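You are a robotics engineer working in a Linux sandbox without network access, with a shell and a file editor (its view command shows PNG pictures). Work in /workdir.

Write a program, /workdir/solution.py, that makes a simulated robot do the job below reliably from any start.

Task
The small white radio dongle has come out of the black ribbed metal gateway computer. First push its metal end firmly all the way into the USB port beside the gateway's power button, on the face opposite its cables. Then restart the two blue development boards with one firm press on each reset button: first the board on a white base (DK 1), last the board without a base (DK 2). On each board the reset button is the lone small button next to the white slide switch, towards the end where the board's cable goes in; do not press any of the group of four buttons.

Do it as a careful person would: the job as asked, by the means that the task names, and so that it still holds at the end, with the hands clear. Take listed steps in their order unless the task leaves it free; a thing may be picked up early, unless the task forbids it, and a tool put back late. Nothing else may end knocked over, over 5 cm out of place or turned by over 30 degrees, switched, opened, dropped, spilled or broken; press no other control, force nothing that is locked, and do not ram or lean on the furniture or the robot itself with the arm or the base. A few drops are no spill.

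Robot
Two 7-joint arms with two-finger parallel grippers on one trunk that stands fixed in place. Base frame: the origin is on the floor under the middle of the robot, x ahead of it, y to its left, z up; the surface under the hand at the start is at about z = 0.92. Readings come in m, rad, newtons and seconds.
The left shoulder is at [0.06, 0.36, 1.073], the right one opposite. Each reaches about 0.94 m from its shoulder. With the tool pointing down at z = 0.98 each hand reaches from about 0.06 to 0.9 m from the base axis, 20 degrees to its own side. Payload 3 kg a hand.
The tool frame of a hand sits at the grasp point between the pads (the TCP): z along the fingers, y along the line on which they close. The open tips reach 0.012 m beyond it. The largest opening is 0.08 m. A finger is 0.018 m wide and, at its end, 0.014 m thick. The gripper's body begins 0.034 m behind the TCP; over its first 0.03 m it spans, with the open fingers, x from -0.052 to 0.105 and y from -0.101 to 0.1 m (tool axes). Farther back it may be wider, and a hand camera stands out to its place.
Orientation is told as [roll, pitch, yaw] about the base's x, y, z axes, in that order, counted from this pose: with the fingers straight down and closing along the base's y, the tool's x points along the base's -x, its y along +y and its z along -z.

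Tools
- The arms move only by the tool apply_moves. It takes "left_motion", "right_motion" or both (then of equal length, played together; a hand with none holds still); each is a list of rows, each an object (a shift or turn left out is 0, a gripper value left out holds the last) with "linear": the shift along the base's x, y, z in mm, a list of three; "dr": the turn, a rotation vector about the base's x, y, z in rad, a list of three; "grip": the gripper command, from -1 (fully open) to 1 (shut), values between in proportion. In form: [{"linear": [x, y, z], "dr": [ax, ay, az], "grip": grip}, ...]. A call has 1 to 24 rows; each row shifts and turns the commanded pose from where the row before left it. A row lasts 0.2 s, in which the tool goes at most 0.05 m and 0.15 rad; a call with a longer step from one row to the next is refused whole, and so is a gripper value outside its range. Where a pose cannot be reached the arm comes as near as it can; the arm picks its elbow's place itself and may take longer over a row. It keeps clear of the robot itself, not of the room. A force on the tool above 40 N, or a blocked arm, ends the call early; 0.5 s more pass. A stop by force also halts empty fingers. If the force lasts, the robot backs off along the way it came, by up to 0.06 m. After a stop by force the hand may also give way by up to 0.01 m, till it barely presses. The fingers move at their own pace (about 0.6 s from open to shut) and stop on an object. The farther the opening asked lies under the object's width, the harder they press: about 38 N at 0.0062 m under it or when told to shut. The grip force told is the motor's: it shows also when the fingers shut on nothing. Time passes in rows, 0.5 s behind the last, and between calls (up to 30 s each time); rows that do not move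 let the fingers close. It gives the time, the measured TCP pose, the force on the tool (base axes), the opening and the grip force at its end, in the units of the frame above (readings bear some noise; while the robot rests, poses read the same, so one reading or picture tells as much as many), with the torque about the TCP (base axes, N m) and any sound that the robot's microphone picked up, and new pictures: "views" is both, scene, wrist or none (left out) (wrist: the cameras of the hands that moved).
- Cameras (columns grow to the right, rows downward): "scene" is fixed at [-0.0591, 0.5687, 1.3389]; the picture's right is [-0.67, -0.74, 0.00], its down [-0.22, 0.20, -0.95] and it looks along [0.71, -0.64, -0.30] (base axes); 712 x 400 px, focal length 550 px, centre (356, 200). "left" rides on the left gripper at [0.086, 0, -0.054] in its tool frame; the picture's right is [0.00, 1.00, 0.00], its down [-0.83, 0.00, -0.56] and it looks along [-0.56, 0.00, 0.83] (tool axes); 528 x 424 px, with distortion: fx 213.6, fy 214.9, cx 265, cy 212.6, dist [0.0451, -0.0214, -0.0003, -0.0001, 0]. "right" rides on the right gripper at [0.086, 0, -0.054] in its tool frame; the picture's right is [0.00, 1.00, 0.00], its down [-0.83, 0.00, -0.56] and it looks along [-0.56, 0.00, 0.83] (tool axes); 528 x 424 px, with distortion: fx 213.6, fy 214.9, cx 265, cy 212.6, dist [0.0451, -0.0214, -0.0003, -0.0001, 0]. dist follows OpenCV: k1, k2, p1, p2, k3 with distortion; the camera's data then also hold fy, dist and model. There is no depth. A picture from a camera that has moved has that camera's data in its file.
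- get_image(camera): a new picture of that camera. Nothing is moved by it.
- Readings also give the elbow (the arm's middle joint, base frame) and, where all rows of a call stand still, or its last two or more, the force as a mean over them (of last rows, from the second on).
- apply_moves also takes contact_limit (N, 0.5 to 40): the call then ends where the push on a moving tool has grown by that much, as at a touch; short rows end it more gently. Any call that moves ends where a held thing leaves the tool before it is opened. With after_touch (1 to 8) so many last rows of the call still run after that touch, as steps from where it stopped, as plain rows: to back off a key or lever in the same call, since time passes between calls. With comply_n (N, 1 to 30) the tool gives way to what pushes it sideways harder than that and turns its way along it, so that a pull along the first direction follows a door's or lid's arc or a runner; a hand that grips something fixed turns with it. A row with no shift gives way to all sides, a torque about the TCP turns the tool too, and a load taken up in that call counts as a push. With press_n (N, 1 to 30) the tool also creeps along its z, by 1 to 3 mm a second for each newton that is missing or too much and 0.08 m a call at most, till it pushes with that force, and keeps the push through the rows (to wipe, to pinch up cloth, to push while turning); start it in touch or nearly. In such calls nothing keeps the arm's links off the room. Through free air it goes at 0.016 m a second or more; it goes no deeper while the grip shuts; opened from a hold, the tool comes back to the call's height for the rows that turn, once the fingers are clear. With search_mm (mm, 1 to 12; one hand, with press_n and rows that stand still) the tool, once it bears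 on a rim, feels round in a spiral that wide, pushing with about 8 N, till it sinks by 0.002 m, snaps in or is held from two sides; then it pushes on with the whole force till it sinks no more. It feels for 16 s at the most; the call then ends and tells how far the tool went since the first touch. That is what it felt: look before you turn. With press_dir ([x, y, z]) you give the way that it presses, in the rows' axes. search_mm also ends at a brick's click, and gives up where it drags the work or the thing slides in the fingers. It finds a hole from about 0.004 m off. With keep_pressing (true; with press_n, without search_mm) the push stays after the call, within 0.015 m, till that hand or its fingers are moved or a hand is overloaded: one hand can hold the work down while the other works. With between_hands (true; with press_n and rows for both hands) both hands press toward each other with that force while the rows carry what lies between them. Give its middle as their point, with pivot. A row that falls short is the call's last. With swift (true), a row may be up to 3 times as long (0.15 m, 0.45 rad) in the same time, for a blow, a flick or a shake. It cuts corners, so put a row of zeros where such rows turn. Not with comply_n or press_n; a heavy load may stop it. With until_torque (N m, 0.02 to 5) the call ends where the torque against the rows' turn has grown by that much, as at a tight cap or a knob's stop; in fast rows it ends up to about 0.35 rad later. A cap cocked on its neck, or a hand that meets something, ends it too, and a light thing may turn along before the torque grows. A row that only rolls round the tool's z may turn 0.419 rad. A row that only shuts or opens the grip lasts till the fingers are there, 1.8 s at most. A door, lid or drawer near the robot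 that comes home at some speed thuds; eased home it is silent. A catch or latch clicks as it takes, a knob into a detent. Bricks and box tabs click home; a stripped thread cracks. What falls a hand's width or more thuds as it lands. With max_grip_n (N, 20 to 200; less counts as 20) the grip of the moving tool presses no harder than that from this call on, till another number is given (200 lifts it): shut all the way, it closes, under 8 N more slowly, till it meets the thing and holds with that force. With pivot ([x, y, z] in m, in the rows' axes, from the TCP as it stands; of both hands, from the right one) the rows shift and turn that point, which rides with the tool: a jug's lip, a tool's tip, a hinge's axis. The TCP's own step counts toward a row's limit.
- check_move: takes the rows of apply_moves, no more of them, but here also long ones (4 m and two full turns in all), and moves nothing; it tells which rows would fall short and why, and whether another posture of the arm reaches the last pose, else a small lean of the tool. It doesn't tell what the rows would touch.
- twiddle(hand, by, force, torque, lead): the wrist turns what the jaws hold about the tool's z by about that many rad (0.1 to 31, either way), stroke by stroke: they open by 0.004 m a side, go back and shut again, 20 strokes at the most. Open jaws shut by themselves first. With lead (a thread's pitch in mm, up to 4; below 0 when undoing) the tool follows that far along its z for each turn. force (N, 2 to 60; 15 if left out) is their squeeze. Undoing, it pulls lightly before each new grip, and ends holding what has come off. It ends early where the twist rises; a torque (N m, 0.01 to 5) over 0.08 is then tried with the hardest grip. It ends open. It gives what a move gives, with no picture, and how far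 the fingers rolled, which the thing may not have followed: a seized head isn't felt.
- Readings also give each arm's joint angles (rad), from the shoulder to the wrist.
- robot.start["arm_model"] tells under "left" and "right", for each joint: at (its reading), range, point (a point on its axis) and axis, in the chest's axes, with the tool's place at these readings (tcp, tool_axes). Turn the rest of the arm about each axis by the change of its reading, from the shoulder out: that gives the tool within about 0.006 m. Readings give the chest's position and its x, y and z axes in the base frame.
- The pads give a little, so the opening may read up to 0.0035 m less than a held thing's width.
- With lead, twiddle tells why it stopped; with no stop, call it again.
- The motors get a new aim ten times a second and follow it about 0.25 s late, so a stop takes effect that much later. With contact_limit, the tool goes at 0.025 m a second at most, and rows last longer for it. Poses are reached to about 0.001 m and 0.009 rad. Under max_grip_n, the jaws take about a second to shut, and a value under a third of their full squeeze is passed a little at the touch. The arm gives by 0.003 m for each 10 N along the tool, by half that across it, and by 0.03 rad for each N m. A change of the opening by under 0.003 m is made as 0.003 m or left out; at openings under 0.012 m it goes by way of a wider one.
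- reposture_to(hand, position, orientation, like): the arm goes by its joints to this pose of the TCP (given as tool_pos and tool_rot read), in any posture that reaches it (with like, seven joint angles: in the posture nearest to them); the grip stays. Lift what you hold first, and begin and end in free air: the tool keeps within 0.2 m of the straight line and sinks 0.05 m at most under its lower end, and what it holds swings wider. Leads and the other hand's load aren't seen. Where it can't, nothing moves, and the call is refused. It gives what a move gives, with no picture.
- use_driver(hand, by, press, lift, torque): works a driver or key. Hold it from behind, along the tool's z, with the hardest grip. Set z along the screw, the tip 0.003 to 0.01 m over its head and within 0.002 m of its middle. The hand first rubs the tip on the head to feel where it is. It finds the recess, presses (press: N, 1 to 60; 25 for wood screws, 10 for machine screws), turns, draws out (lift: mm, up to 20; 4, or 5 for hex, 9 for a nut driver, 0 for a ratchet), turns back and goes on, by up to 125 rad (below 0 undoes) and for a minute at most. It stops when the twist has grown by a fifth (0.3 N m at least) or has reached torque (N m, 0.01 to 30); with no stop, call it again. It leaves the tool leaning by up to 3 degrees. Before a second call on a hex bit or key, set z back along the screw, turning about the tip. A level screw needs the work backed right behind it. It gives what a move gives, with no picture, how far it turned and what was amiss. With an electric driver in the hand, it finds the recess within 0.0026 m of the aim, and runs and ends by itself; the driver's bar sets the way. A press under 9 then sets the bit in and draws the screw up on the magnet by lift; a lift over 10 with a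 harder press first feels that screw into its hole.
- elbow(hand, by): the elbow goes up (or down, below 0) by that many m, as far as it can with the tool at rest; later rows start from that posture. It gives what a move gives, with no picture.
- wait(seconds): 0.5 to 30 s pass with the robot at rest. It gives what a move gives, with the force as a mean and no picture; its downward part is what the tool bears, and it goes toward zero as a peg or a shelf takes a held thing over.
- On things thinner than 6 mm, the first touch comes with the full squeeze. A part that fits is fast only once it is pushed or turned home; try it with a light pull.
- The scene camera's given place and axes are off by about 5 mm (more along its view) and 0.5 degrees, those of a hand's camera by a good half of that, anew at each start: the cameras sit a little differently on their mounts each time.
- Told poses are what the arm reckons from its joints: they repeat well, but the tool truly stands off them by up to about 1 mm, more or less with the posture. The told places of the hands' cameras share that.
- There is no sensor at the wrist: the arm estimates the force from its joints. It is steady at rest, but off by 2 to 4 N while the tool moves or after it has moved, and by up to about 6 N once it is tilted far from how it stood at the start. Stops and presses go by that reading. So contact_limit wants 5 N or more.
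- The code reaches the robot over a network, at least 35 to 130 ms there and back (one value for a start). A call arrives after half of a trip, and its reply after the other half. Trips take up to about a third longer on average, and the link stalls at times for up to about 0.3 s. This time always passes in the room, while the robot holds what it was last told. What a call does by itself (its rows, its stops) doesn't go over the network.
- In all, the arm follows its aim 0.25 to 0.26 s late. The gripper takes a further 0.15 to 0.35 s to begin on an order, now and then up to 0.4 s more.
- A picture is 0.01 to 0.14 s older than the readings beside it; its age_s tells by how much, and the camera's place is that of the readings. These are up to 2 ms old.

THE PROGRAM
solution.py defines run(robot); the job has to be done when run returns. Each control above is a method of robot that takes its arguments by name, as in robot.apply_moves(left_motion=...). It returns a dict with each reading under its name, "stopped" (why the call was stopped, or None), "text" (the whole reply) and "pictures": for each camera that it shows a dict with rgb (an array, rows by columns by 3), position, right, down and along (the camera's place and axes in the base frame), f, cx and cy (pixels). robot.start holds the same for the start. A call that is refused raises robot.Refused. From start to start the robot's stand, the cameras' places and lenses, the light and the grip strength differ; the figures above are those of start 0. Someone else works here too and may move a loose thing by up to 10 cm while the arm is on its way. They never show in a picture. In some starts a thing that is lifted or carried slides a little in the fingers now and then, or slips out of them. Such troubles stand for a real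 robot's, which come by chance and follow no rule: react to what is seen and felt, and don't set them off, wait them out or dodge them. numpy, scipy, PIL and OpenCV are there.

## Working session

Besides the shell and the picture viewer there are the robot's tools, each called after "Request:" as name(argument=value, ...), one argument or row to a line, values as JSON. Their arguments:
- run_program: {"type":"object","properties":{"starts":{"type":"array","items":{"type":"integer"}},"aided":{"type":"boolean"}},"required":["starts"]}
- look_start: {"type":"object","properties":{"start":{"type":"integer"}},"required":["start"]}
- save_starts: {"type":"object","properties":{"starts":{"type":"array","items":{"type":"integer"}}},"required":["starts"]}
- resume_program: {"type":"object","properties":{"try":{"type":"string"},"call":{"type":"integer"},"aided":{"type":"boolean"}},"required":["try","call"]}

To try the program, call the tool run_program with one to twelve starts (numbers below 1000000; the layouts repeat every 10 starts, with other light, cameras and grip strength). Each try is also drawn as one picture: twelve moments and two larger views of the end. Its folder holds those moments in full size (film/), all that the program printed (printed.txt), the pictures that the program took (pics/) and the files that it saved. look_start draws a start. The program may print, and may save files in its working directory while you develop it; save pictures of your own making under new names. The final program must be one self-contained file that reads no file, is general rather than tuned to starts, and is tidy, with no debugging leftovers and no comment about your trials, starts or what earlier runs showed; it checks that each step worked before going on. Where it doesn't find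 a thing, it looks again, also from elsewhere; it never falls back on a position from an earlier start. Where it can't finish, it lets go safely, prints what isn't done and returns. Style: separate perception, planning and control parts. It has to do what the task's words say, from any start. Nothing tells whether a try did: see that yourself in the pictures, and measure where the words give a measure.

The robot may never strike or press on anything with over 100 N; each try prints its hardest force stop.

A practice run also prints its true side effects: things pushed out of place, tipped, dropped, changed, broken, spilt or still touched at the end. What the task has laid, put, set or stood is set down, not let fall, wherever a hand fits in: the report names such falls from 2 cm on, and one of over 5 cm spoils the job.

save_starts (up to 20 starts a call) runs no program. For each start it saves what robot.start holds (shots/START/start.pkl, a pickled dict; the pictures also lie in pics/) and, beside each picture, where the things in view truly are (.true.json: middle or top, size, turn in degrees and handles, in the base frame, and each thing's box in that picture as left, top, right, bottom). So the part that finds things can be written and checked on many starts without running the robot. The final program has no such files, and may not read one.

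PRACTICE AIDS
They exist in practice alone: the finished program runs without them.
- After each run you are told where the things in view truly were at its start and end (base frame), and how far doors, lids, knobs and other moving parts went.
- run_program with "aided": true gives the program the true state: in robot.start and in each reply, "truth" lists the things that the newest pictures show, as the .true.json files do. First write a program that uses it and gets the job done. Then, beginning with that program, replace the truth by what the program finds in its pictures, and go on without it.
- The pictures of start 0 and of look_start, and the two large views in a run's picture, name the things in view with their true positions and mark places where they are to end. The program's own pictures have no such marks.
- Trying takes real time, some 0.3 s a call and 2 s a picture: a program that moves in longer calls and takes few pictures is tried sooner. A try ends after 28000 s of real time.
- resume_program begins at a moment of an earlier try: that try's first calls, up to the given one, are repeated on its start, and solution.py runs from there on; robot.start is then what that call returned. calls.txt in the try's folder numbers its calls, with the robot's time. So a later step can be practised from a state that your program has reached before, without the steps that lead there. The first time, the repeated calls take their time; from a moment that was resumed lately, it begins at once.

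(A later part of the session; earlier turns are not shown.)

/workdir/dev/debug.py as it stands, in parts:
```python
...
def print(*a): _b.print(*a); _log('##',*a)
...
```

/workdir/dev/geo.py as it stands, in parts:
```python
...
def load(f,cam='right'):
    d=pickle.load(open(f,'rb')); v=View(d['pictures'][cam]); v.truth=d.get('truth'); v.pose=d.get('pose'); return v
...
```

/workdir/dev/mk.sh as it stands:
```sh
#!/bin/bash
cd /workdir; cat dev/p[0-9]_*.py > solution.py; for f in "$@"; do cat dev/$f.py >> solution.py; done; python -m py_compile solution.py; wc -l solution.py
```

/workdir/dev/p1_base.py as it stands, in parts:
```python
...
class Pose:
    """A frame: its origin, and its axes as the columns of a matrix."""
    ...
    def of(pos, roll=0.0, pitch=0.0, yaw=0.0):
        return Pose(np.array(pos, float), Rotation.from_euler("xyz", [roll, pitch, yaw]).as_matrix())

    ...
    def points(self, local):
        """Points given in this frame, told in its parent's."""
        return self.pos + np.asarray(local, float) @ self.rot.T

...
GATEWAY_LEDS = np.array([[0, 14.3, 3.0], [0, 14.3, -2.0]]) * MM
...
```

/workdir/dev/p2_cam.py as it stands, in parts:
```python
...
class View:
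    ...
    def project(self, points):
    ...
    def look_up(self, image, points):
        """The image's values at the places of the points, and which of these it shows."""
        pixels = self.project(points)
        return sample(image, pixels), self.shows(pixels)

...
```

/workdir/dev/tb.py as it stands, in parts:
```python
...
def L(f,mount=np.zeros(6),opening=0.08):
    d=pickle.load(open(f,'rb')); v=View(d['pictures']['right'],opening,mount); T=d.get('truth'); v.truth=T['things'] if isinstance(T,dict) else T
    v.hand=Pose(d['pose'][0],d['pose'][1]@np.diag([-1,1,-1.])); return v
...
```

```bash
cd /workdir; cat dev/p6_ctrl.py
```

```text
# =============================================================================
# Control
# =============================================================================

class Setback(Exception):
    """Something didn't work out; a fresh look and another try may still do it."""


class Arm:
    """One arm: its readings, and its motions told as poses of the hand."""

    def __init__(self, robot, side):
        self.robot, self.side = robot, side
        self.reply = robot.start
        self.aim = self.pose
        self.sounds = ""

    def reading(self, name):
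        return np.array(self.reply[f"{self.side}_{name}"], float)

    @property
    def pose(self):
        return Pose.of(self.reading("tool_pos"), *self.reading("tool_rot"))

    @property
    def force(self):
        return self.reading("ft_force")

    @property
    def opening(self):
        return float(self.reading("gripper_width"))

    @property
    def holding(self):
        return self.opening > 5 * MM and self.reading("grip_force") > 8

    def play(self, poses, grip=None, rest=0, **options):
        """One row to each pose, then rows at rest.  False if the motion was stopped."""
        rows = [{"linear": ((b.pos - a.pos) / MM).tolist(),
                 "dr": Rotation.from_matrix(b.rot @ a.rot.T).as_rotvec().tolist()}
                for a, b in zip([self.aim, *poses], poses)] + [{} for _ in range(rest)]
        if grip is not None:
            rows[0]["grip"] = grip
        for first in range(0, len(rows), 24):
            self.reply = self.robot.apply_moves(**{f"{self.side}_motion": rows[first:first + 24]}, **options)
            self.sounds += "".join(line for line in self.reply["text"].splitlines() if line.startswith("heard"))
            if self.reply["stopped"]:
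                self.aim = self.pose
                return False
        self.aim = poses[-1] if poses else self.aim
        return True

    def follow(self, poses):
        """A motion through free air, which has to arrive."""
        if not self.play(poses):
            raise Setback(f"the {self.side} arm was {self.reply['stopped']}")
        if np.linalg.norm(self.pose.pos - self.aim.pos) > 0.01:
            self.aim = self.pose
            raise Setback(f"the {self.side} arm fell short of its goal")

    def move(self, goal, step=0.02):
        self.follow(between(self.aim, goal, step))

    def move_exactly(self, goal, step=0.02):
        """Move, then take out what the joints' friction has left over."""
        self.move(goal, step)
        for _ in range(2):
            if np.linalg.norm(self.pose.pos - goal.pos) < 0.6 * MM:
                break
            self.aim = self.pose
            self.move(goal)

    def feel_to(self, goal, limit):
        """Creep toward the goal; True if the hand met something on the way."""
        free = self.force
        for _ in range(3):
            if self.play(between(self.aim, goal, 2 * MM), contact_limit=limit):
                return False
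            if np.linalg.norm(self.force - free) > limit / 2:
                break
        return True

    def nudge(self, shift):
        """A small step against something, with the force read at rest."""
        return self.play(between(self.aim, self.aim.shifted(shift), 3 * MM), rest=2)

    def ease(self):
        """Stop pressing, without leaving the spot."""
        self.play(between(self.aim, self.pose, 5 * MM), rest=1)

    def set_opening(self, width):
        self.play([], grip=float(np.clip(1 - 2 * width / FULL_OPENING, -1, 1)), rest=1)


class Job:
    """The steps of the job, each with its own checks."""

    def __init__(self, robot):
        self.robot = robot
        self.arm = Arm(robot, "right")
        self.mount = np.zeros(6)  # the error of the camera's mount
        self.masts = Masts()
        self.scene = None
        self.scene_is_stale = True
        self.dongle_near = None   # where to begin the search
        self.held = None          # the dongle's pose in the hand

    # ---- getting about and looking ------------------------------------------

    def park_left_hand(self):
        left = Arm(self.robot, "left")
        parked = Pose.of((0.42, 0.45, TABLE_Z + 0.36))
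        left.follow(plan_route(left.aim, parked, Masts(), parked.pos[2], 0.04))

    def travel(self, goal):
        self.arm.follow(plan_route(self.arm.aim, goal, self.masts, CRUISE_Z, 0.04))

    def carry(self, goal):
        """Move the held dongle low and slowly."""
        self.arm.follow(plan_route(self.arm.aim, goal, self.masts, self.scene.carry_z, 0.02))
        self.check_hold()

    def look(self):
        return View(self.robot.get_image(camera="right")["pictures"]["right"], self.arm.opening, self.mount)

    def look_from(self, frame, poses):
        views = []
        for pose in poses:
            self.travel(self.masts.avoid(frame @ pose))
            views.append(self.look())
        return views

    def survey(self):
        """Find the boards and the port, unless what is known of them still holds."""
        if not self.scene_is_stale:
            return
        self.arm.set_opening(FULL_OPENING)
        for pose in SURVEY_POSES:
            self.arm.follow(plan_route(self.arm.aim, pose, self.masts, pose.pos[2], 0.04))
            overview = self.look()
            rough = sorted(spot_boards(overview), key=lambda board: np.linalg.norm(board.pos - overview.pose.pos))[:2]
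            if len(rough) == 2:
                break
        else:
            raise Setback("the two boards are not in sight")
        self.masts = Masts(spot_masts(overview))
        middle = middle_of(rough)
        views = self.look_from(middle, BOARD_VIEWS)
        mount = calibrate_mount(views, middle)
        if mount is None:
            raise Setback("the pictures of the boards don't agree")
        self.mount = mount
        for view in [overview, *views]:
            view.remount(mount)
        self.scene = Scene(self.identify_boards(views, rough), self.identify_port(views, middle))
        self.scene_is_stale = False
        if self.dongle_near is None:
            likeliest = spot_dongles([overview], self.scene.may_hold_dongle) + [self.scene.rest]
            self.dongle_near = likeliest[0].pos

    def identify_boards(self, views, rough):
        """The boards' exact poses, first that of the one on the white base."""
        boards = []
        for guess in rough:
            board = locate_board(views, guess)
            if board is None:
                closer = self.look_from(middle_of([guess]), BOARD_VIEWS[:3])
                views, board = views + closer, locate_board(closer, guess)
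            if board is None:
                raise Setback("a board's buttons are not to be seen")
            boards.append(board)
        first, second = sorted(boards, key=lambda board: -rim_paleness(views, board))
        if first.pos[2] < second.pos[2] + 2 * MM:
            raise Setback("it isn't clear which board stands on the white base")
        return [first, second]

    def identify_port(self, views, middle):
        port = find_port(views)
        for pose in WIDER_VIEWS:
            if port is None:
                views = views + self.look_from(middle, [pose])
                port = find_port(views)
        if port is not None:
            port = locate_port(views[-1:] + self.look_from(port, PORT_VIEWS), port)
        if port is None:
            raise Setback("the gateway's port is not to be seen")
        return port

    def find_dongle(self):
        """Search from above, first where it was last, and measure the likeliest finds from close by."""
        self.arm.set_opening(FULL_OPENING)
        middle = middle_of(self.scene.boards)
        places = [self.dongle_near, *middle.points([(-0.12, 0, 0), (0.06, 0, 0), (-0.1, 0.1, 0), (-0.1, -0.1, 0)])]
        for place in places:
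            overviews = self.look_from(Pose.of(place).at_height(TABLE_Z), DONGLE_OVERVIEWS)
            for guess in spot_dongles(overviews, self.scene.may_hold_dongle)[:2]:
                views = self.look_from(Pose.of(guess.pos).at_height(TABLE_Z), DONGLE_VIEWS)
                dongle = locate_dongle(views, guess)
                if dongle is not None:
                    self.dongle_near = dongle.pos
                    return dongle
        raise Setback("the dongle is not in sight")

    # ---- handling the dongle ------------------------------------------------

    def check_hold(self):
        if not self.arm.holding:
            raise Setback("the dongle is not in the fingers")

    def pick_up(self, dongle):
        for _ in range(3):
            grasp = plan_grasp(self.scene, self.masts, dongle)
            if grasp is None:
                self.scene_is_stale = True
                raise Setback("the fingers have no room around the dongle")
            self.travel(grasp.hand.shifted(25 * MM * UP))
            self.arm.set_opening(grasp.opening)
            seen = follow_dongle(self.look(), dongle)
            if seen is None:
                raise Setback("the dongle is no longer where it lay")
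            if np.linalg.norm(seen.pos - dongle.pos) < 2.5 * MM:
                break
            dongle = seen
        self.arm.move_exactly(grasp.hand.shifted(8 * MM * UP))
        self.arm.feel_to(grasp.hand, 7)
        held = self.arm.pose.inverse() @ dongle
        if grip_depth(held) < 3 * MM:
            raise Setback("the fingers met something beside the dongle")
        self.held = held
        self.arm.set_opening(0)
        self.check_hold()

    def set_down(self):
        """Lay the held dongle on the bare mat and open the fingers."""
        down = plan_set_down(self.scene, squared(self.held))
        self.carry(down.shifted(6 * MM * UP))
        self.arm.feel_to(down.shifted(-2 * MM * UP), 6)
        self.arm.set_opening(self.arm.opening + 22 * MM)
        self.held, self.dongle_near = None, self.scene.rest.pos

    def look_at_hold(self, view, expected):
        """Measure how the dongle sits in the fingers."""
        self.check_hold()
        seen = locate_in_hand(view, self.arm.pose, expected)
        if seen is None:
            raise Setback("the dongle doesn't sit in the fingers as it should")
        self.held = blend_holds(expected, seen)
        if not can_plug(self.scene, self.held):
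            raise Setback("the dongle has slid too far in the fingers")

    def bring_to_port(self):
        """Carry the dongle before the port, making sure on the way that the gateway is still in its place."""
        self.held = squared(self.held)
        waiting = plan_plugging(self.scene.port, self.held, 56 * MM, -SIDESTEP)
        self.carry(waiting.at_height(self.scene.carry_z + 4 * MM))
        port = follow_port(self.look(), self.scene.port)
        if port is None or np.linalg.norm(port.pos - self.scene.port.pos) > 3 * MM:
            self.scene_is_stale = True
            raise Setback("the gateway is no longer where it stood")
        self.scene.port = port
        self.arm.move(plan_plugging(port, self.held, 26 * MM, -SIDESTEP, 3 * MM), 0.01)
        self.look_at_hold(self.look(), self.held)
        self.arm.move(plan_plugging(port, self.held, 12 * MM, -SIDESTEP), 5 * MM)

    def enter_port(self, aside, above):
        """Slide the metal end toward the port; it is in if the dongle then can't be pushed down."""
        port = self.scene.port
        self.arm.move_exactly(plan_plugging(port, self.held, 12 * MM, aside, above), 4 * MM)
        self.arm.feel_to(plan_plugging(port, self.held, 1 * MM, aside, above), 6)
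        self.check_hold()
        height = self.arm.pose.pos[2]
        self.arm.nudge(-6 * MM * UP)
        self.check_hold()
        return height - self.arm.pose.pos[2] < 2.3 * MM

    def push_home(self, free):
        """Push until the plug snaps in, bearing down as much so that the light gateway stays put on the mat."""
        inward = self.scene.port.rot[:, 0]
        start = self.arm.pose.pos
        for _ in range(40):
            load = self.arm.force - free
            if "snap" in self.arm.sounds:
                return True
            if np.linalg.norm(load) > 35 or np.linalg.norm(self.arm.pose.pos - start) > 0.012:
                break
            ahead, down = (1.5, 0.7) if load[2] > -load @ inward - 3 else (0.3, 2.2)
            if not self.arm.nudge((ahead * inward - down * UP) * MM):
                break
        return "snap" in self.arm.sounds

    def back_out(self):
        """Draw the dongle back from the gateway's face."""
        self.arm.ease()
        self.arm.move(self.arm.aim.shifted(-14 * MM * self.scene.port.rot[:, 0]), 4 * MM)

    def insert(self):
        self.bring_to_port()
        for aside, above in AIM_OFFSETS:
            free, self.arm.sounds = self.arm.force, ""
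            entered = self.enter_port(aside, above)
            if entered and self.push_home(free):
                self.arm.ease()
                self.arm.set_opening(DONGLE_SIZE[1] + 9 * MM)
                self.held, self.dongle_near = None, self.scene.port.points(SEATED.pos)
                self.arm.move(self.arm.aim.shifted(self.scene.port.rot @ [-0.01, -0.003, 0.05]), 0.01)
                return
            self.back_out()
            self.look_at_hold(self.look(), self.held)
            if entered:
                break
        self.scene_is_stale = True
        raise Setback("the dongle didn't go into the port")

    def dongle_is_seated(self):
        self.arm.set_opening(FULL_OPENING)
        views = self.look_from(self.scene.port, PORT_VIEWS)
        self.scene.port = locate_port(views, self.scene.port) or self.scene.port
        home = self.scene.port @ SEATED
        dongle = fit_dongle(views, home, FREE / 5)
        return dongle_match(views, dongle) > 0.4 and np.linalg.norm(dongle.pos - home.pos) < 3 * MM

    def plug_in_dongle(self):
        self.survey()
        dongle = self.find_dongle()
        if np.linalg.norm(dongle.pos - self.scene.port.points(SEATED.pos)) > 5 * MM:
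            self.pick_up(dongle)
            if not can_plug(self.scene, self.held):
                raise Setback("the dongle has to be laid down and taken anew")
            self.insert()
        if not self.dongle_is_seated():
            raise Setback("the dongle isn't in the port")

    # ---- the reset buttons --------------------------------------------------

    def restart_board(self, index):
        self.survey()
        self.arm.set_opening(FULL_OPENING)
        for height in (45 * MM, 22 * MM):
            self.travel(plan_press(self.scene.boards[index]).shifted(height * UP))
            board = follow_board(self.look(), self.scene.boards[index])
            if board is None:
                self.scene_is_stale = True
                raise Setback("the board is no longer where it lay")
            self.scene.boards[index] = board
        touching = plan_press(board)
        self.arm.move_exactly(touching.shifted(6 * MM * UP))
        if not self.press(touching):
            self.scene_is_stale = True
            raise Setback("the reset button didn't click")

    def press(self, touching):
        """One firm press straight down and off again; True if the button clicked."""
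        free, self.arm.sounds = self.arm.force, ""
        self.arm.play(between(self.arm.aim, touching.shifted(-8 * MM * UP), 1 * MM), contact_limit=10)
        for _ in range(12):
            enough = 11 if "click" in self.arm.sounds else 25
            if (self.arm.force - free)[2] > enough or not self.arm.nudge(-2 * MM * UP):
                break
        clicked = "click" in self.arm.sounds
        self.arm.play(between(self.arm.aim, touching.shifted(30 * MM * UP), 0.015))
        return clicked

    # ---- trying again, and leaving ------------------------------------------

    def let_go(self):
        """Leave the fingers empty: a held dongle is laid down, a lost one is looked for where it fell."""
        if self.held is not None and self.arm.holding:
            self.set_down()
        elif self.held is not None:
            self.held, self.dongle_near = None, self.arm.pose.pos
        self.arm.move(self.arm.aim.at_height(max(self.arm.aim.pos[2], CRUISE_Z)))

    def persevere(self, step, tries):
        """Do a step, trying anew after each setback; True once it is done."""
        for _ in range(tries):
            try:
                if self.held is not None:
                    self.let_go()
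                step()
                return True
            except (Setback, self.robot.Refused) as setback:
                print(f"Setback: {setback}.")
        return False

    def withdraw(self):
        self.let_go()
        self.arm.follow(plan_route(self.arm.aim, SURVEY_POSES[0], self.masts, CRUISE_Z, 0.04))


def run(robot):
    job = Job(robot)
    steps = [("park the left hand", job.park_left_hand, 2),
             ("plug the dongle into the gateway", job.plug_in_dongle, 16),
             ("restart DK 1", lambda: job.restart_board(0), 4),
             ("restart DK 2", lambda: job.restart_board(1), 4)]
    while steps and job.persevere(*steps[0][1:]):
        print(f"Done: {steps.pop(0)[0]}.")
    job.persevere(job.withdraw, 3)
    for name, _, _ in steps:
        print(f"Not done: {name}.")
```

```bash
cd /workdir; dev/mk.sh debug; cat dev/tb.py; cat dev/t4.py | head -50; cat dev/t7.py | head -60
```

```text
1323 solution.py
import sys,pickle,time,glob,numpy as np,cv2,os
os.chdir('/workdir')
np.set_printoptions(precision=2,suppress=True,linewidth=170)
def build(parts):
    src=''.join(open(f'dev/{p}').read() for p in parts); open('dev/_m.py','w').write(src)
build(sorted(f for f in os.listdir('dev') if f[0]=='p' and f[1].isdigit()))
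sys.path.insert(0,'dev')
from _m import *
OFF={0:(0,0),1:(-.1,-.1),2:(-.05,-.1),3:(-.05,-.05)}
def off(start): return np.array(list(OFF[start%10%4])+[0])
def L(f,mount=np.zeros(6),opening=0.08):
    d=pickle.load(open(f,'rb')); v=View(d['pictures']['right'],opening,mount); T=d.get('truth'); v.truth=T['things'] if isinstance(T,dict) else T
    v.hand=Pose(d['pose'][0],d['pose'][1]@np.diag([-1,1,-1.])); return v
def true(v,name):
    l=[t for t in v.truth if t['name']==name]; return l[0] if l else None
from tb import *
def draw(v,d,half=50,sc=2,txt='',me=False):
    c=np.round(v.project(d.pos)); im=cv2.getRectSubPix(v.rgb.astype(np.uint8)[...,::-1].copy(),(2*half+1,)*2,tuple(map(float,c))); im=cv2.resize(im,None,fx=sc,fy=sc,interpolation=cv2.INTER_CUBIC)
    _,px,n=outline(v,d,me)
    for p in (px-c+half+0.5)*sc-0.5: im[int(np.clip(round(p[1]),0,im.shape[0]-1)),int(np.clip(round(p[0]),0,im.shape[1]-1))]=(0,0,255)
    q=(v.project(d.points([0.022,0,0.002]))-c+half+.5)*sc; cv2.circle(im,(int(q[0]),int(q[1])),2,(0,255,0),-1)
    cv2.putText(im,txt,(2,12),0,0.45,(0,255,255),1); return im
def sheet(ims,nc,out='v1.png'):
    while len(ims)%nc: ims.append(ims[0]*0)
    cv2.imwrite(out,np.vstack([np.hstack(ims[r:r+nc]) for r in range(0,len(ims),nc)]))
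def eul(p): return np.degrees(Rotation.from_matrix(p.rot).as_euler('xyz'))
if __name__=='__main__':
  ims=[]
  for st in (6,9,10,11,13):
    o=off(st); m=np.load(f'dev/mount{st}.npy'); R=f'runs/017_start{st}/'
    s=L(R+'s0.pkl',m); print(st)
    zone=lambda p:np.linalg.norm(p[:2]-o[:2]-[0.57,0.01])<0.3 and p[0]-o[0]<0.705 and not(p[0]-o[0]>0.545 and p[1]-o[1]>0.14); c=spot_dongles([s],zone); print('  survey',[(x.pos*1e3,round(dongle_match([s],x),2)) for x in c])
    for k,tag in enumerate('def'):
        w=L(R+f'w{k}.pkl',m); V=[L(R+f'{tag}{i}.pkl',m) for i in range(3)]; T=true(V[0],'radio dongle')
        t=time.time(); c=spot_dongles([w],zone); t1=time.time()-t
        print('  ',tag,'spots',[(round(np.linalg.norm(x.pos-T['centre'])*1e3),round(dongle_match([w],x),2)) for x in c],round(t1,1))
        t=time.time(); d=locate_dongle(V,c[0]) if c else None; t1=time.time()-t
        if d is None: print('     NONE'); continue
        print('      err',(d.pos-T['centre'])*1e3,'z',round(d.pos[2]*1e3,1),eul(d),'true',T['yaw']+90,T['tilt'],'match',round(dongle_match(V,d),2),'end',round(metal_end_contrast(V,d),2),round(metal_end_contrast(V,turned_end_for_end(d)),2),round(t1,1))
        ims+=[draw(v,d,42,2,f'{st}{tag}') for v in V]
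  sheet(ims,9)
from t4 import *
import _m
sets=[]
for st in (6,9,10,11,13):
    m=np.load(f'dev/mount{st}.npy'); R=f'runs/017_start{st}/'
    V=[L(R+f'd{i}.pkl',m) for i in range(3)]+[L(R+'dh.pkl',m,0.04),L(R+'dp.pkl',m,0.04),L(R+'v2.pkl',m),L(R+'v1.pkl',m)]; T=true(V[0],'radio dongle'); sets.append((V,locate_dongle(V[:3],Pose.of(T['centre']))))
def setshape(x):
    _m.DONGLE_HULL=rounded_box(x[:3]*MM,x[3]*MM,x[4]*MM); h=np.array(list(itertools.product((0,1),(-.5,.5),(-.5,.5))))*x[5:8]*MM; h[:,0]+=x[0]*MM/2; _m.METAL_END_HULL=h
def cost(x):
    setshape(x); c=0
    for V,d in sets:
        f=fit_dongle(V,d,FREE,(3,2,2),True)
        for v in V:
            _,p,n=outline(v,f,True); o,s=find_edges(v,p,n,2); c+=np.sum(s*np.log(1+(o/0.3)**2))/max(s.sum(),1)
    return c
x=np.array([38,19,9,3.5,2,6.5,12,4.5]); print(cost(x))
for it in range(3):
    for k in range(8):
        t=np.array([-.6,-.3,0,.3,.6])/(1+it*.5); c=[cost(x+np.eye(8)[k]*d) for d in t]; x[k]+=t[np.argmin(c)]
    print(x,cost(x))
for V,d in sets:
    f=fit_dongle(V,d,FREE,(3,2,2),True); g=fit_dongle(V[:3],d,FREE,(3,2,2),True); print(f.pos*1e3,eul(f),g.pos*1e3,eul(g))
```

Request:
run_program(
  starts=[0],
  aided=true,
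)

```text
start 0: the program ran to its end; ended at 891 s after 680 calls; force stops 0; side effects: none; picture: runs/018_start0/film.png
truly, at the start (base frame, m): radio dongle middle [0.431, 0.05, 0.924], turned -90.0 degrees; gateway front port middle [0.712, 0.044, 0.944], turned -90.0 degrees; antenna middle [0.593, 0.27, 1.052], turned -90.0 degrees; antenna middle [0.593, 0.321, 1.052], turned -90.0 degrees; antenna middle [0.592, 0.218, 1.053], turned -90.0 degrees; antenna middle [0.643, 0.269, 1.052], turned -90.0 degrees; antenna middle [0.644, 0.321, 1.053], turned -90.0 degrees; pack 02 battery plug middle [0.572, 0.428, 1.032], turned -179.0 degrees; antenna middle [0.592, 0.167, 1.052], turned -90.0 degrees; antenna middle [0.643, 0.218, 1.052], turned -90.0 degrees; battery lead middle [0.564, 0.418, 0.997]; antenna middle [0.642, 0.166, 1.053], turned -90.0 degrees; laptop lid middle [0.736, -0.425, 1.07], turned to 113.5 degrees (shut 0.0, open 135.0); laptop escape key middle [0.636, -0.255, 0.948], slid to -0.0 (shut 0.0, open 0.002); sensor node middle [0.573, 0.27, 0.94], turned -90.0 degrees; sensor node middle [0.574, 0.321, 0.94], turned -90.0 degrees
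truly, at the end (base frame, m): radio dongle middle [0.446, 0.015, 0.924], turned -89.0 degrees; pack 02 battery plug middle [0.572, 0.428, 1.032], turned -179.0 degrees; ribbon cable connector middle [0.518, -0.084, 0.923], turned -35.0 degrees; antenna middle [0.592, 0.167, 1.052], turned -90.0 degrees; development board middle [0.568, -0.03, 0.926], turned -91.0 degrees; ribbon cable middle [0.566, -0.078, 0.922]; battery lead middle [0.564, 0.418, 0.997]; pack 01 battery plug middle [0.554, 0.5, 0.99], turned -174.0 degrees; antenna middle [0.593, 0.321, 1.052], turned -90.0 degrees; development board middle [0.572, 0.052, 0.929], turned -91.0 degrees; ribbon cable connector middle [0.614, -0.082, 0.923], turned -65.0 degrees; antistatic bag middle [0.607, -0.172, 0.929], turned -90.0 degrees; antenna middle [0.642, 0.166, 1.053], turned -90.0 degrees; antenna middle [0.593, 0.27, 1.052], turned -90.0 degrees; antenna middle [0.592, 0.218, 1.053], turned -90.0 degrees; battery lead middle [0.554, 0.472, 0.956]
truly, parts that move: laptop lid turns from 0 (shut) to 135 (open) degrees: 113.5 at the start, 113.5 to 113.5 on the way, 113.5 at the end; laptop escape key slides from 0 (shut) to 2 (open) mm: -0 at the start, -0 to -0 on the way, -0 at the end; laptop refresh key slides from 0 (shut) to 2 (open) mm: -0 at the start, -0 to -0 on the way, -0 at the end; laptop space key slides from 0 (shut) to 2 (open) mm: -0 at the start, -0 to -0 on the way, -0 at the end; laptop enter key slides from 0 (shut) to 2 (open) mm: -0 at the start, -0 to -0 on the way, -0 at the end; left board reset button slides from 0 (shut) to 1 (open) mm: -0 at the start, -0 to -0 on the way, -0 at the end; right board reset button slides from 0 (shut) to 1 (open) mm: -0 at the start, -0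 to -0 on the way, -0 at the end; right board switch slides from 0 (shut) to 5 (open) mm: 5 at the start, 5 to 5 on the way, 5 at the end
Done: park the left hand.
Setback: the gateway is no longer where it stood.
Setback: the gateway is no longer where it stood.
Setback: the dongle is no longer where it lay.
Setback: the gateway is no longer where it stood.
Setback: the gateway is no longer where it stood.
Setback: the gateway is no longer where it stood.
Setback: the gateway is no longer where it stood.
Setback: the gateway is no longer where it stood.
Setback: the gateway is no longer where it stood.
Setback: the gateway is no longer where it stood.
Setback: the gateway is no longer where it stood.
Setback: the gateway is no longer where it stood.
Setback: the gateway is no longer where it stood.
Setback: the gateway is no longer where it stood.
Setback: the gateway is no longer where it stood.
Setback: the gateway is no longer where it stood.
Not done: plug the dongle into the gateway.
Not done: restart DK 1.
Not done: restart DK 2.
```

```bash
cd /workdir; head -120 runs/018_start0/log.txt | cut -c1-190
```

```text
  2.0 [ 419.5  449.5 1279.6] [-0. -0.  0.] F[ 0.6 -0.5  0.7] w79.9 g0  
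## Done: park the left hand.
  2.7 [ 609.7 -270.7 1213.3] [-0.  0.  0.] F[ 0.1 -0.2 -0.2] w79.9 g0  
  4.9 [ 419.8  -39.8 1200.1] [-0. -0.  0.] F[ 0.6 -0.5  0.6] w79.9 g0  
  pic k000 ([0.431, 0.05, 0.924], 0.0, 90)
  > spot_boards [<[579.1  51.5 928. ] [ 0.   0.  -0.9]> <[569.2 -30.6 928. ] [ 0.   0.  -0.9]>]
  7.0 [ 603.8    0.6 1018.1] [-0.  0. -1.] F[1.  1.1 1.4] w79.9 g0  
  pic k001 ([0.431, 0.05, 0.924], 0.0, 90)
 10.4 [564.8  50.5 998.2] [ 0.  0. 89.] F[ 2.2 -0.9  0.9] w79.9 g0  
  pic k002 ([0.431, 0.05, 0.924], 0.0, 90)
 14.3 [564.9  20.4 997.9] [ 0. 17. -1.] F[0.9 0.5 0.5] w79.9 g0  
  pic k003 ([0.431, 0.05, 0.924], 0.0, 90)
 16.5 [603.6 -40.6 998. ] [  0.  -0. -35.] F[-0.4  0.7 -0.2] w79.9 g0  
  pic k004 ([0.431, 0.05, 0.924], 0.0, 90)
 18.8 [624.9  20.3 997.9] [ -0. -14.  -1.] F[-0.6 -0.4  0.4] w79.9 g0  
  pic k005 ([0.431, 0.05, 0.924], 0.0, 90)
  > calibrate_mount [ 0.3 -2.5 -4.1  2.6  3.6  6.8]
  > locate_board <[568.3 -30.2 924.5] [ 0.   0.  -1.9]>
  > locate_board <[572.2  52.  931. ] [ 0.   0.  -1.9]>
>> identify_port
  > find_port <[711.4  44.2 944.5] [ 0.  0. -0.]>
 21.0 [651.4  33.9 994.6] [ 0.  0. -0.] F[ 0.4 -0.7 -0.9] w79.9 g0  
  pic k006 ([0.431, 0.05, 0.924], 0.0, 90)
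 22.7 [682.   14.8 994.3] [ 0.  0. 29.] F[-0.3  0.2  0.7] w79.9 g0  
  pic k007 ([0.431, 0.05, 0.924], 0.0, 90)
 24.3 [ 731.7   29.2 1000.1] [0. 0. 0.] F[0.  0.  0.5] w79.9 g0  
  pic k008 ([0.431, 0.05, 0.924], 0.0, 90)
<< identify_port <[711.2  44.  944.7] [ 0.   0.  -0.1]>
  > spot_dongles [<[433.4  52.8 919.3] [-8.3 -2.6 -1.4]>]
>> find_dongle
 25.7 [731.7  29.1 999.6] [-0.  0.  0.] F[-1.  -0.1  0.7] w79.9 g0  
 28.1 [ 383.4   32.4 1089.7] [ 0. -0.  0.] F[ 0.1 -0.1  0.7] w79.9 g0  
  pic k009 ([0.431, 0.05, 0.924], 0.0, 90)
 29.4 [ 473.7   12.5 1070.2] [-0.  0.  0.] F[-0.6  0.5  0.1] w79.9 g0  
  pic k010 ([0.431, 0.05, 0.924], 0.0, 90)
  > spot_dongles [<[431.6  50.8 924.4] [2.8 2.4 0.3]> <[ 319.8 -201.5  932.6] [ -1.8   9.5 -81. ]> <[633.5 175.3 928.9] [ 13.8 -14.8 107.9]> <[393.9 -89.9 929.2] [ 0.   1.7 89.3]> <[ 393.7 -
 33.7 [ 441.4   51.6 1000.3] [ 0.  0. 75.] F[ 0.8 -0.5  0. ] w79.9 g0  
  pic k011 ([0.431, 0.05, 0.924], 0.0, 90)
 37.7 [ 451.2   30.9 1000.4] [  0.  -0. -29.] F[1.  1.  0.6] w79.9 g0  
  pic k012 ([0.431, 0.05, 0.924], 0.0, 90)
 39.4 [ 466.3   50.5 1000.1] [-0.  0.  0.] F[ 0.1 -1.5  0.1] w79.9 g0  
  pic k013 ([0.431, 0.05, 0.924], 0.0, 90)
  > locate_dongle <[431.1  50.7 924.5] [-2.5  0.8  0. ]>
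>> pick_up
  > plan_grasp <[434.3  50.7 933.5] [0.  0.8 0. ]> open 39 merit 10.0
 40.8 [433.5  50.7 958.5] [-0.  1.  0.] F[-0.4  0.1  0.4] w79.9 g0  
 42.5 [433.4  50.5 958.7] [-0.  1.  0.] F[0.6 0.  0.3] w38.3 g0  
  pic k014 ([0.431, 0.05, 0.924], 0.0, 90)
  > follow_dongle <[431.   50.5 924.6] [-2.2  0.  -0.1]>
 43.4 [433.7  50.8 941.6] [-0.  1.  0.] F[-0.2  0.1  1.6] w38.3 g0  
 44.9 [433.4  50.8 933.4] [-0.  1.  0.] F[-1.1 -0.4  0.1] w38.3 g0  
 46.3 [433.5  50.8 933.5] [-0.  1.  0.] F[-1.  -0.3  0.2] w18.1 g39  
>> bring_to_port
 49.5 [637.3  31.8 965.3] [ 0. -0.  0.] F[ 0.6 -0.2 -0.6] w18.1 g38  
  pic k015 ([0.635, 0.032, 0.956], 0.0, 91)
  > follow_port None
## Setback: the gateway is no longer where it stood.
>> set_down
  > plan_set_down <[447.5  15.  933.4] [ 0.  -0.1 -0.1]>
 52.3 [447.3  15.  940.5] [ 0. -0.  0.] F[-1.3 -0.7  1.6] w18.1 g38  
 53.9 [447.5  14.6 933.4] [0. 0. 0.] F[ 0.1 -1.5  5.5] w18.1 g38  
 55.5 [447.5  14.6 933.5] [ 0. -0.  0.] F[0.8 0.  0.3] w40.2 g0  
 56.8 [447.4  14.7 994.9] [ 0. -0.  0.] F[ 0.5  0.5 -1.2] w40.2 g0  
 58.0 [447.4  14.7 994.8] [ 0. -0.  0.] F[ 0.4  0.5 -0.9] w79.9 g0  
 60.1 [ 419.6  -41.  1200.9] [ 0. -0.  0.] F[ 1.4  0.4 -0.3] w79.9 g0  
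  pic k016 ([0.445, 0.015, 0.924], 0.0, 90)
  > spot_boards [<[575.6  54.4 928. ] [ 0.   0.  -0.8]> <[565.7 -28.7 928. ] [ 0.   0.  -0.9]>]
 62.2 [ 600.4    2.5 1018. ] [ 0.  0. -1.] F[0.7 0.5 0.3] w79.9 g0  
  pic k017 ([0.445, 0.015, 0.924], 0.0, 90)
 65.6 [561.2  52.5 999.1] [ 0. -0. 89.] F[ 0.  -1.  -0.3] w79.9 g0  
  pic k018 ([0.445, 0.015, 0.924], 0.0, 90)
 69.5 [561.2  22.7 999.1] [ 0. 17. -1.] F[ 1.2 -1.5 -1.3] w79.9 g0  
  pic k019 ([0.445, 0.015, 0.924], 0.0, 90)
 71.7 [600.8 -38.6 998.6] [ -0.   0. -35.] F[-0.8  1.9 -1.2] w79.9 g0  
  pic k020 ([0.445, 0.015, 0.924], 0.0, 90)
 74.0 [621.7  21.5 999.3] [ -0. -14.  -1.] F[-1.  -0.4  0.8] w79.9 g0  
  pic k021 ([0.445, 0.015, 0.924], 0.0, 90)
  > calibrate_mount [ 0.6 -2.6 -3.9  2.9  1.6  4.2]
  > locate_board <[568.3 -30.4 924. ] [ 0.   0.  -1.9]>
  > locate_board <[572.1  51.8 931. ] [ 0.   0.  -1.8]>
>> identify_port
  > find_port <[711.1  44.3 944.4] [ 0.   0.  -0.1]>
 76.3 [651.8  33.7 995.3] [ 0. -0.  0.] F[ 0.1 -1.1  1. ] w79.9 g0  
  pic k022 ([0.445, 0.015, 0.924], 0.0, 90)
 78.0 [681.1  14.  995.7] [ 0.  0. 29.] F[-0.1  1.3 -0.9] w79.9 g0  
  pic k023 ([0.445, 0.015, 0.924], 0.0, 90)
 79.6 [ 731.4   29.  1000.9] [ 0.  0. -0.] F[ 0.5 -0.5 -0.6] w79.9 g0  
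  pic k024 ([0.445, 0.015, 0.924], 0.0, 90)
<< identify_port <[711.1  44.1 944.1] [ 0.  0. -0.]>
>> find_dongle
 80.5 [ 731.3   28.8 1000.6] [0. 0. 0.] F[ 0.3 -0.2 -0.5] w79.9 g0  
 82.9 [ 395.8   -5.5 1091. ] [ 0. -0.  0.] F[ 1.5 -0.9 -0.4] w79.9 g0  
  pic k025 ([0.445, 0.015, 0.924], 0.0, 90)
 84.2 [ 486.1  -25.5 1071.3] [0. 0. 0.] F[-1.6  1.4  0.2] w79.9 g0  
  pic k026 ([0.445, 0.015, 0.924], 0.0, 90)
  > spot_dongles [<[445.3  15.  925.6] [-0.8  9.9  1.4]> <[348.4 219.1 936.6] [-1.  -3.6 89.1]> <[627.5 173.8 937.2] [-0.8  2.4  4.3]> <[341.4 171.1 933.3] [-7.6  3.7 81.4]> <[ 395.8 -180.1 
 88.7 [ 456.3   14.9 1000.9] [ 0. -0. 75.] F[ 1.2  0.  -0.1] w79.9 g0  
  pic k027 ([0.445, 0.015, 0.924], 0.0, 90)
 92.5 [ 466.1   -5.5 1000.6] [  0.  -0. -29.] F[-0.8  0.2  0. ] w79.9 g0  
  pic k028 ([0.445, 0.015, 0.924], 0.0, 90)
 94.2 [ 481.1   14.2 1000.9] [ 0. -0.  0.] F[-2.2 -0.3 -0.6] w79.9 g0  
  pic k029 ([0.445, 0.015, 0.924], 0.0, 90)
  > locate_dongle <[445.   15.3 924.8] [-4.5  0.7  0.1]>
>> pick_up
  > plan_grasp <[448.1  15.3 933.7] [-0.   0.7  0.1]> open 39 merit 9.8
 95.7 [447.7  14.5 959.3] [0. 1. 0.] F[-0.4  0.2 -0.8] w79.9 g0  
 97.5 [448.4  15.  959. ] [0. 1. 0.] F[-0.2 -1.3 -1.7] w39.2 g0  
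  pic k030 ([0.445, 0.015, 0.924], 0.0, 90)
  > follow_dongle <[444.3  15.2 924.8] [-4.   0.6 -0.1]>
 98.4 [448.3  15.2 942.8] [0. 1. 0.] F[-0.4 -0.4  1.3] w39.2 g0  
 99.2 [448.4  14.8 941.6] [0. 1. 0.] F[0.3 0.3 0.5] w39.2 g0  
100.0 [447.9  15.3 941.4] [0. 1. 1.] F[ 0.9  0.2 -0.1] w39.2 g0  
101.5 [448.6  15.4 933. ] [0. 1. 1.] F[-0.1  1.1  0.4] w39.2 g0  
102.7 [448.6  15.4 933. ] [0. 1. 1.] F[0.2 1.  0.6] w18.1 g37  
>> bring_to_port
105.7 [639.4  32.5 964.1] [0. 0. 0.] F[ 0.5 -0.4 -0.8] w18.1 g38  
  pic k031 ([0.636, 0.033, 0.955], 0.0, 91)
  > follow_port None
## Setback: the gateway is no longer where it stood.
>> set_down
```

```bash
cd /workdir; cat > dev/u1.py <<'E'
from t4 import *
def K(f):
    d=pickle.load(open(f,'rb')); return L(f,d['mount'],d['opening'])
if __name__=='__main__':
    v=K('runs/018_start0/k015.pkl'); port=Pose.of((0.7112,0.044,0.9447))
    im=cv2.resize(v.rgb.astype(np.uint8)[...,::-1].copy(),None,fx=2,fy=2,interpolation=cv2.INTER_CUBIC)
    for p in v.project(port.points(GATEWAY_LEDS)): cv2.circle(im,tuple((p*2+0.5).astype(int)),8,(0,0,255),1)
    print(v.project(port.points(GATEWAY_LEDS)),v.look_up(v.glow,port.points(GATEWAY_LEDS)))
    cv2.imwrite('v1.png',im)
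E
cd dev && python u1.py
```

```text
[[300.64 345.81]
 [299.6  338.31]] (array([163.64, 116.8 ]), array([False, False]))
```

View /workdir/v1.png

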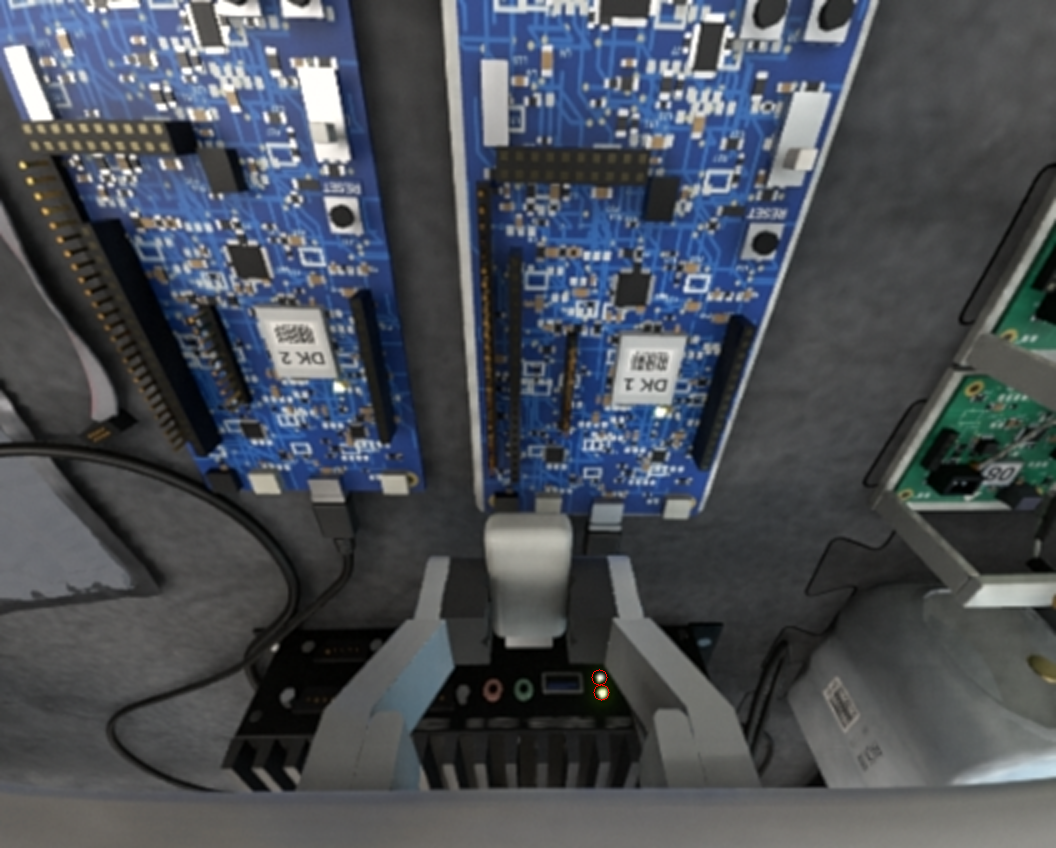

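```bash
cd /workdir; n=$(grep -n "no longer where it lay" runs/018_start0/log.txt | cut -d: -f1); sed -n "$((n-14)),$((n+3))p" runs/018_start0/log.txt | cut -c1-170; grep "locate_dongle\|follow_dongle" runs/018_start0/log.txt | cut -c1-90 | tail -26;  grep "calibrate\|<< identify" runs/018_start0/log.txt | cut -c1-90 | tail -20
```

```text
  > spot_dongles [<[445.9  16.2 925.8] [1.7 9.1 1. ]> <[347.2 217.3 936.8] [-7.6  4.6 82. ]> <[627.1 176.2 938.4] [ 0.7  1.4 11.1]> <[340.2 171.1 930.5] [-6.8 -9.7 81.6]>
146.9 [ 456.5   15.8 1000.1] [-0.  0. 75.] F[-0.1 -0.6  0.3] w79.9 g0  
  pic k043 ([0.446, 0.015, 0.924], 0.0, 90)
150.8 [465.5  -4.2 999.7] [ -0.  -0. -29.] F[-0.3  1.6 -1. ] w79.9 g0  
  pic k044 ([0.446, 0.015, 0.924], 0.0, 90)
152.4 [ 481.2   15.8 1000.2] [-0.  0. -0.] F[-0.5 -0.3 -1.8] w79.9 g0  
  pic k045 ([0.446, 0.015, 0.924], 0.0, 90)
  > locate_dongle <[445.7  16.3 925. ] [-1.2  1.1  0.2]>
>> pick_up
  > plan_grasp <[448.9  16.4 933.9] [0.  1.1 0.2]> open 39 merit 10.2
153.9 [448.2  16.1 959. ] [-0.  1.  0.] F[ 0.7  0.1 -0.2] w79.9 g0  
155.3 [448.3  15.9 958.5] [-0.  1.  0.] F[0.4 0.5 0. ] w38.9 g0  
  pic k046 ([0.46, 0.076, 0.924], 0.0, 90)
  > follow_dongle None
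## Setback: the dongle is no longer where it lay.
>> find_dongle
157.1 [448.3  15.9 958.5] [-0.  1.  0.] F[ 0.4  0.5 -0.1] w79.9 g0  
158.4 [ 395.6   -4.3 1089.8] [-0. -0.  0.] F[ 0.7  0.2 -1.3] w79.9 g0  
  > locate_dongle <[460.4  76.6 924.9] [-2.5  1.4  0.5]>
  > follow_dongle <[460.3  76.6 925. ] [-2.1  0.7  0.6]>
  > locate_dongle <[445.3  14.6 925.9] [-2.4  1.3  0.2]>
  > follow_dongle <[444.7  14.6 926. ] [-2.   0.8  0. ]>
  > locate_dongle <[443.7  13.9 925.4] [ 0.3  2.4 -0.3]>
  > follow_dongle <[443.   13.9 925.5] [ 0.3  1.1 -0.4]>
  > locate_dongle <[444.7  15.9 923.4] [-3.6  0.1 -0.1]>
  > follow_dongle <[445.   16.3 923.6] [-3.2 -0.6  0. ]>
  > locate_dongle <[444.1  14.  924.7] [-3.   1.1  0.1]>
  > follow_dongle <[443.5  13.9 924.9] [-2.6  0.4  0.1]>
  > locate_dongle <[445.4  16.  925.4] [-5.1  0.4 -0.1]>
  > follow_dongle <[444.8  15.9 925.4] [-4.7  0.7 -0. ]>
  > locate_dongle <[447.2  15.8 924.4] [-2.   1.3  0.3]>
  > follow_dongle <[447.   15.7 924.4] [-1.7  0.8  0.2]>
  > locate_dongle <[446.2  14.8 924.6] [-2.   0.8  0. ]>
  > follow_dongle <[446.1  14.7 924.7] [-1.7  0.5  0.1]>
  > locate_dongle <[445.7  13.1 925.1] [0.6 0.9 0.2]>
  > follow_dongle <[445.2  13.3 925.2] [0.6 0.9 0.2]>
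  > locate_dongle <[445.8  14.7 925.7] [-1.6  0.4  0.3]>
  > follow_dongle <[445.6  15.2 925.8] [-1.3  0.2  0.4]>
  > locate_dongle <[446.2  14.7 924.5] [-3.5  0.7 -0.1]>
  > follow_dongle <[446.1  14.8 924.6] [-3.   0.2 -0.2]>
  > locate_dongle <[444.3  15.5 927.2] [-4.   3.4  0. ]>
  > follow_dongle <[443.1  15.7 927.2] [-3.7  2.4 -0. ]>
  > locate_dongle <[445.1  15.4 925.2] [-2.2  0.7 -0.5]>
  > follow_dongle <[444.8  15.3 925.3] [-1.9  0.5 -0.2]>
  > calibrate_mount [ 1.  -2.4 -4.3  3.6  1.   2.4]
<< identify_port <[710.5  44.3 944.8] [0. 0. 0.]>
  > calibrate_mount [ 0.5 -2.2 -4.   3.   5.4  3.3]
<< identify_port <[711.1  44.8 944.8] [0.  0.  0.1]>
  > calibrate_mount [ 0.7 -2.2 -4.   3.4  0.9  5.6]
<< identify_port <[711.5  44.  944.5] [ 0.   0.  -0.1]>
  > calibrate_mount [ 0.5 -2.5 -3.6  2.5  2.9  3.9]
<< identify_port <[710.8  44.2 944.4] [0. 0. 0.]>
  > calibrate_mount [-0.2 -1.6 -4.3  6.4  8.7  6. ]
<< identify_port <[711.2  44.4 944.9] [0.  0.  0.1]>
  > calibrate_mount [-0.1 -1.7 -4.2  5.1  5.8  6.5]
<< identify_port <[711.5  44.2 944.7] [0. 0. 0.]>
  > calibrate_mount [ 0.8 -1.9 -4.9  1.6  2.2  1.5]
<< identify_port <[711.6  44.6 945.3] [0.  0.  0.1]>
  > calibrate_mount [ 0.7 -2.1 -4.4  3.8  1.6  4.6]
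<< identify_port <[711.3  44.5 944.6] [ 0.  0. -0.]>
  > calibrate_mount [ 0.6 -0.9 -4.3  4.7  2.5  5.6]
<< identify_port <[711.5  44.3 945.6] [ 0.  0. -0.]>
  > calibrate_mount [ 0.4 -2.2 -4.6  2.7  3.2  7.4]
<< identify_port <[711.2  44.1 945.2] [ 0.   0.  -0.1]>
```

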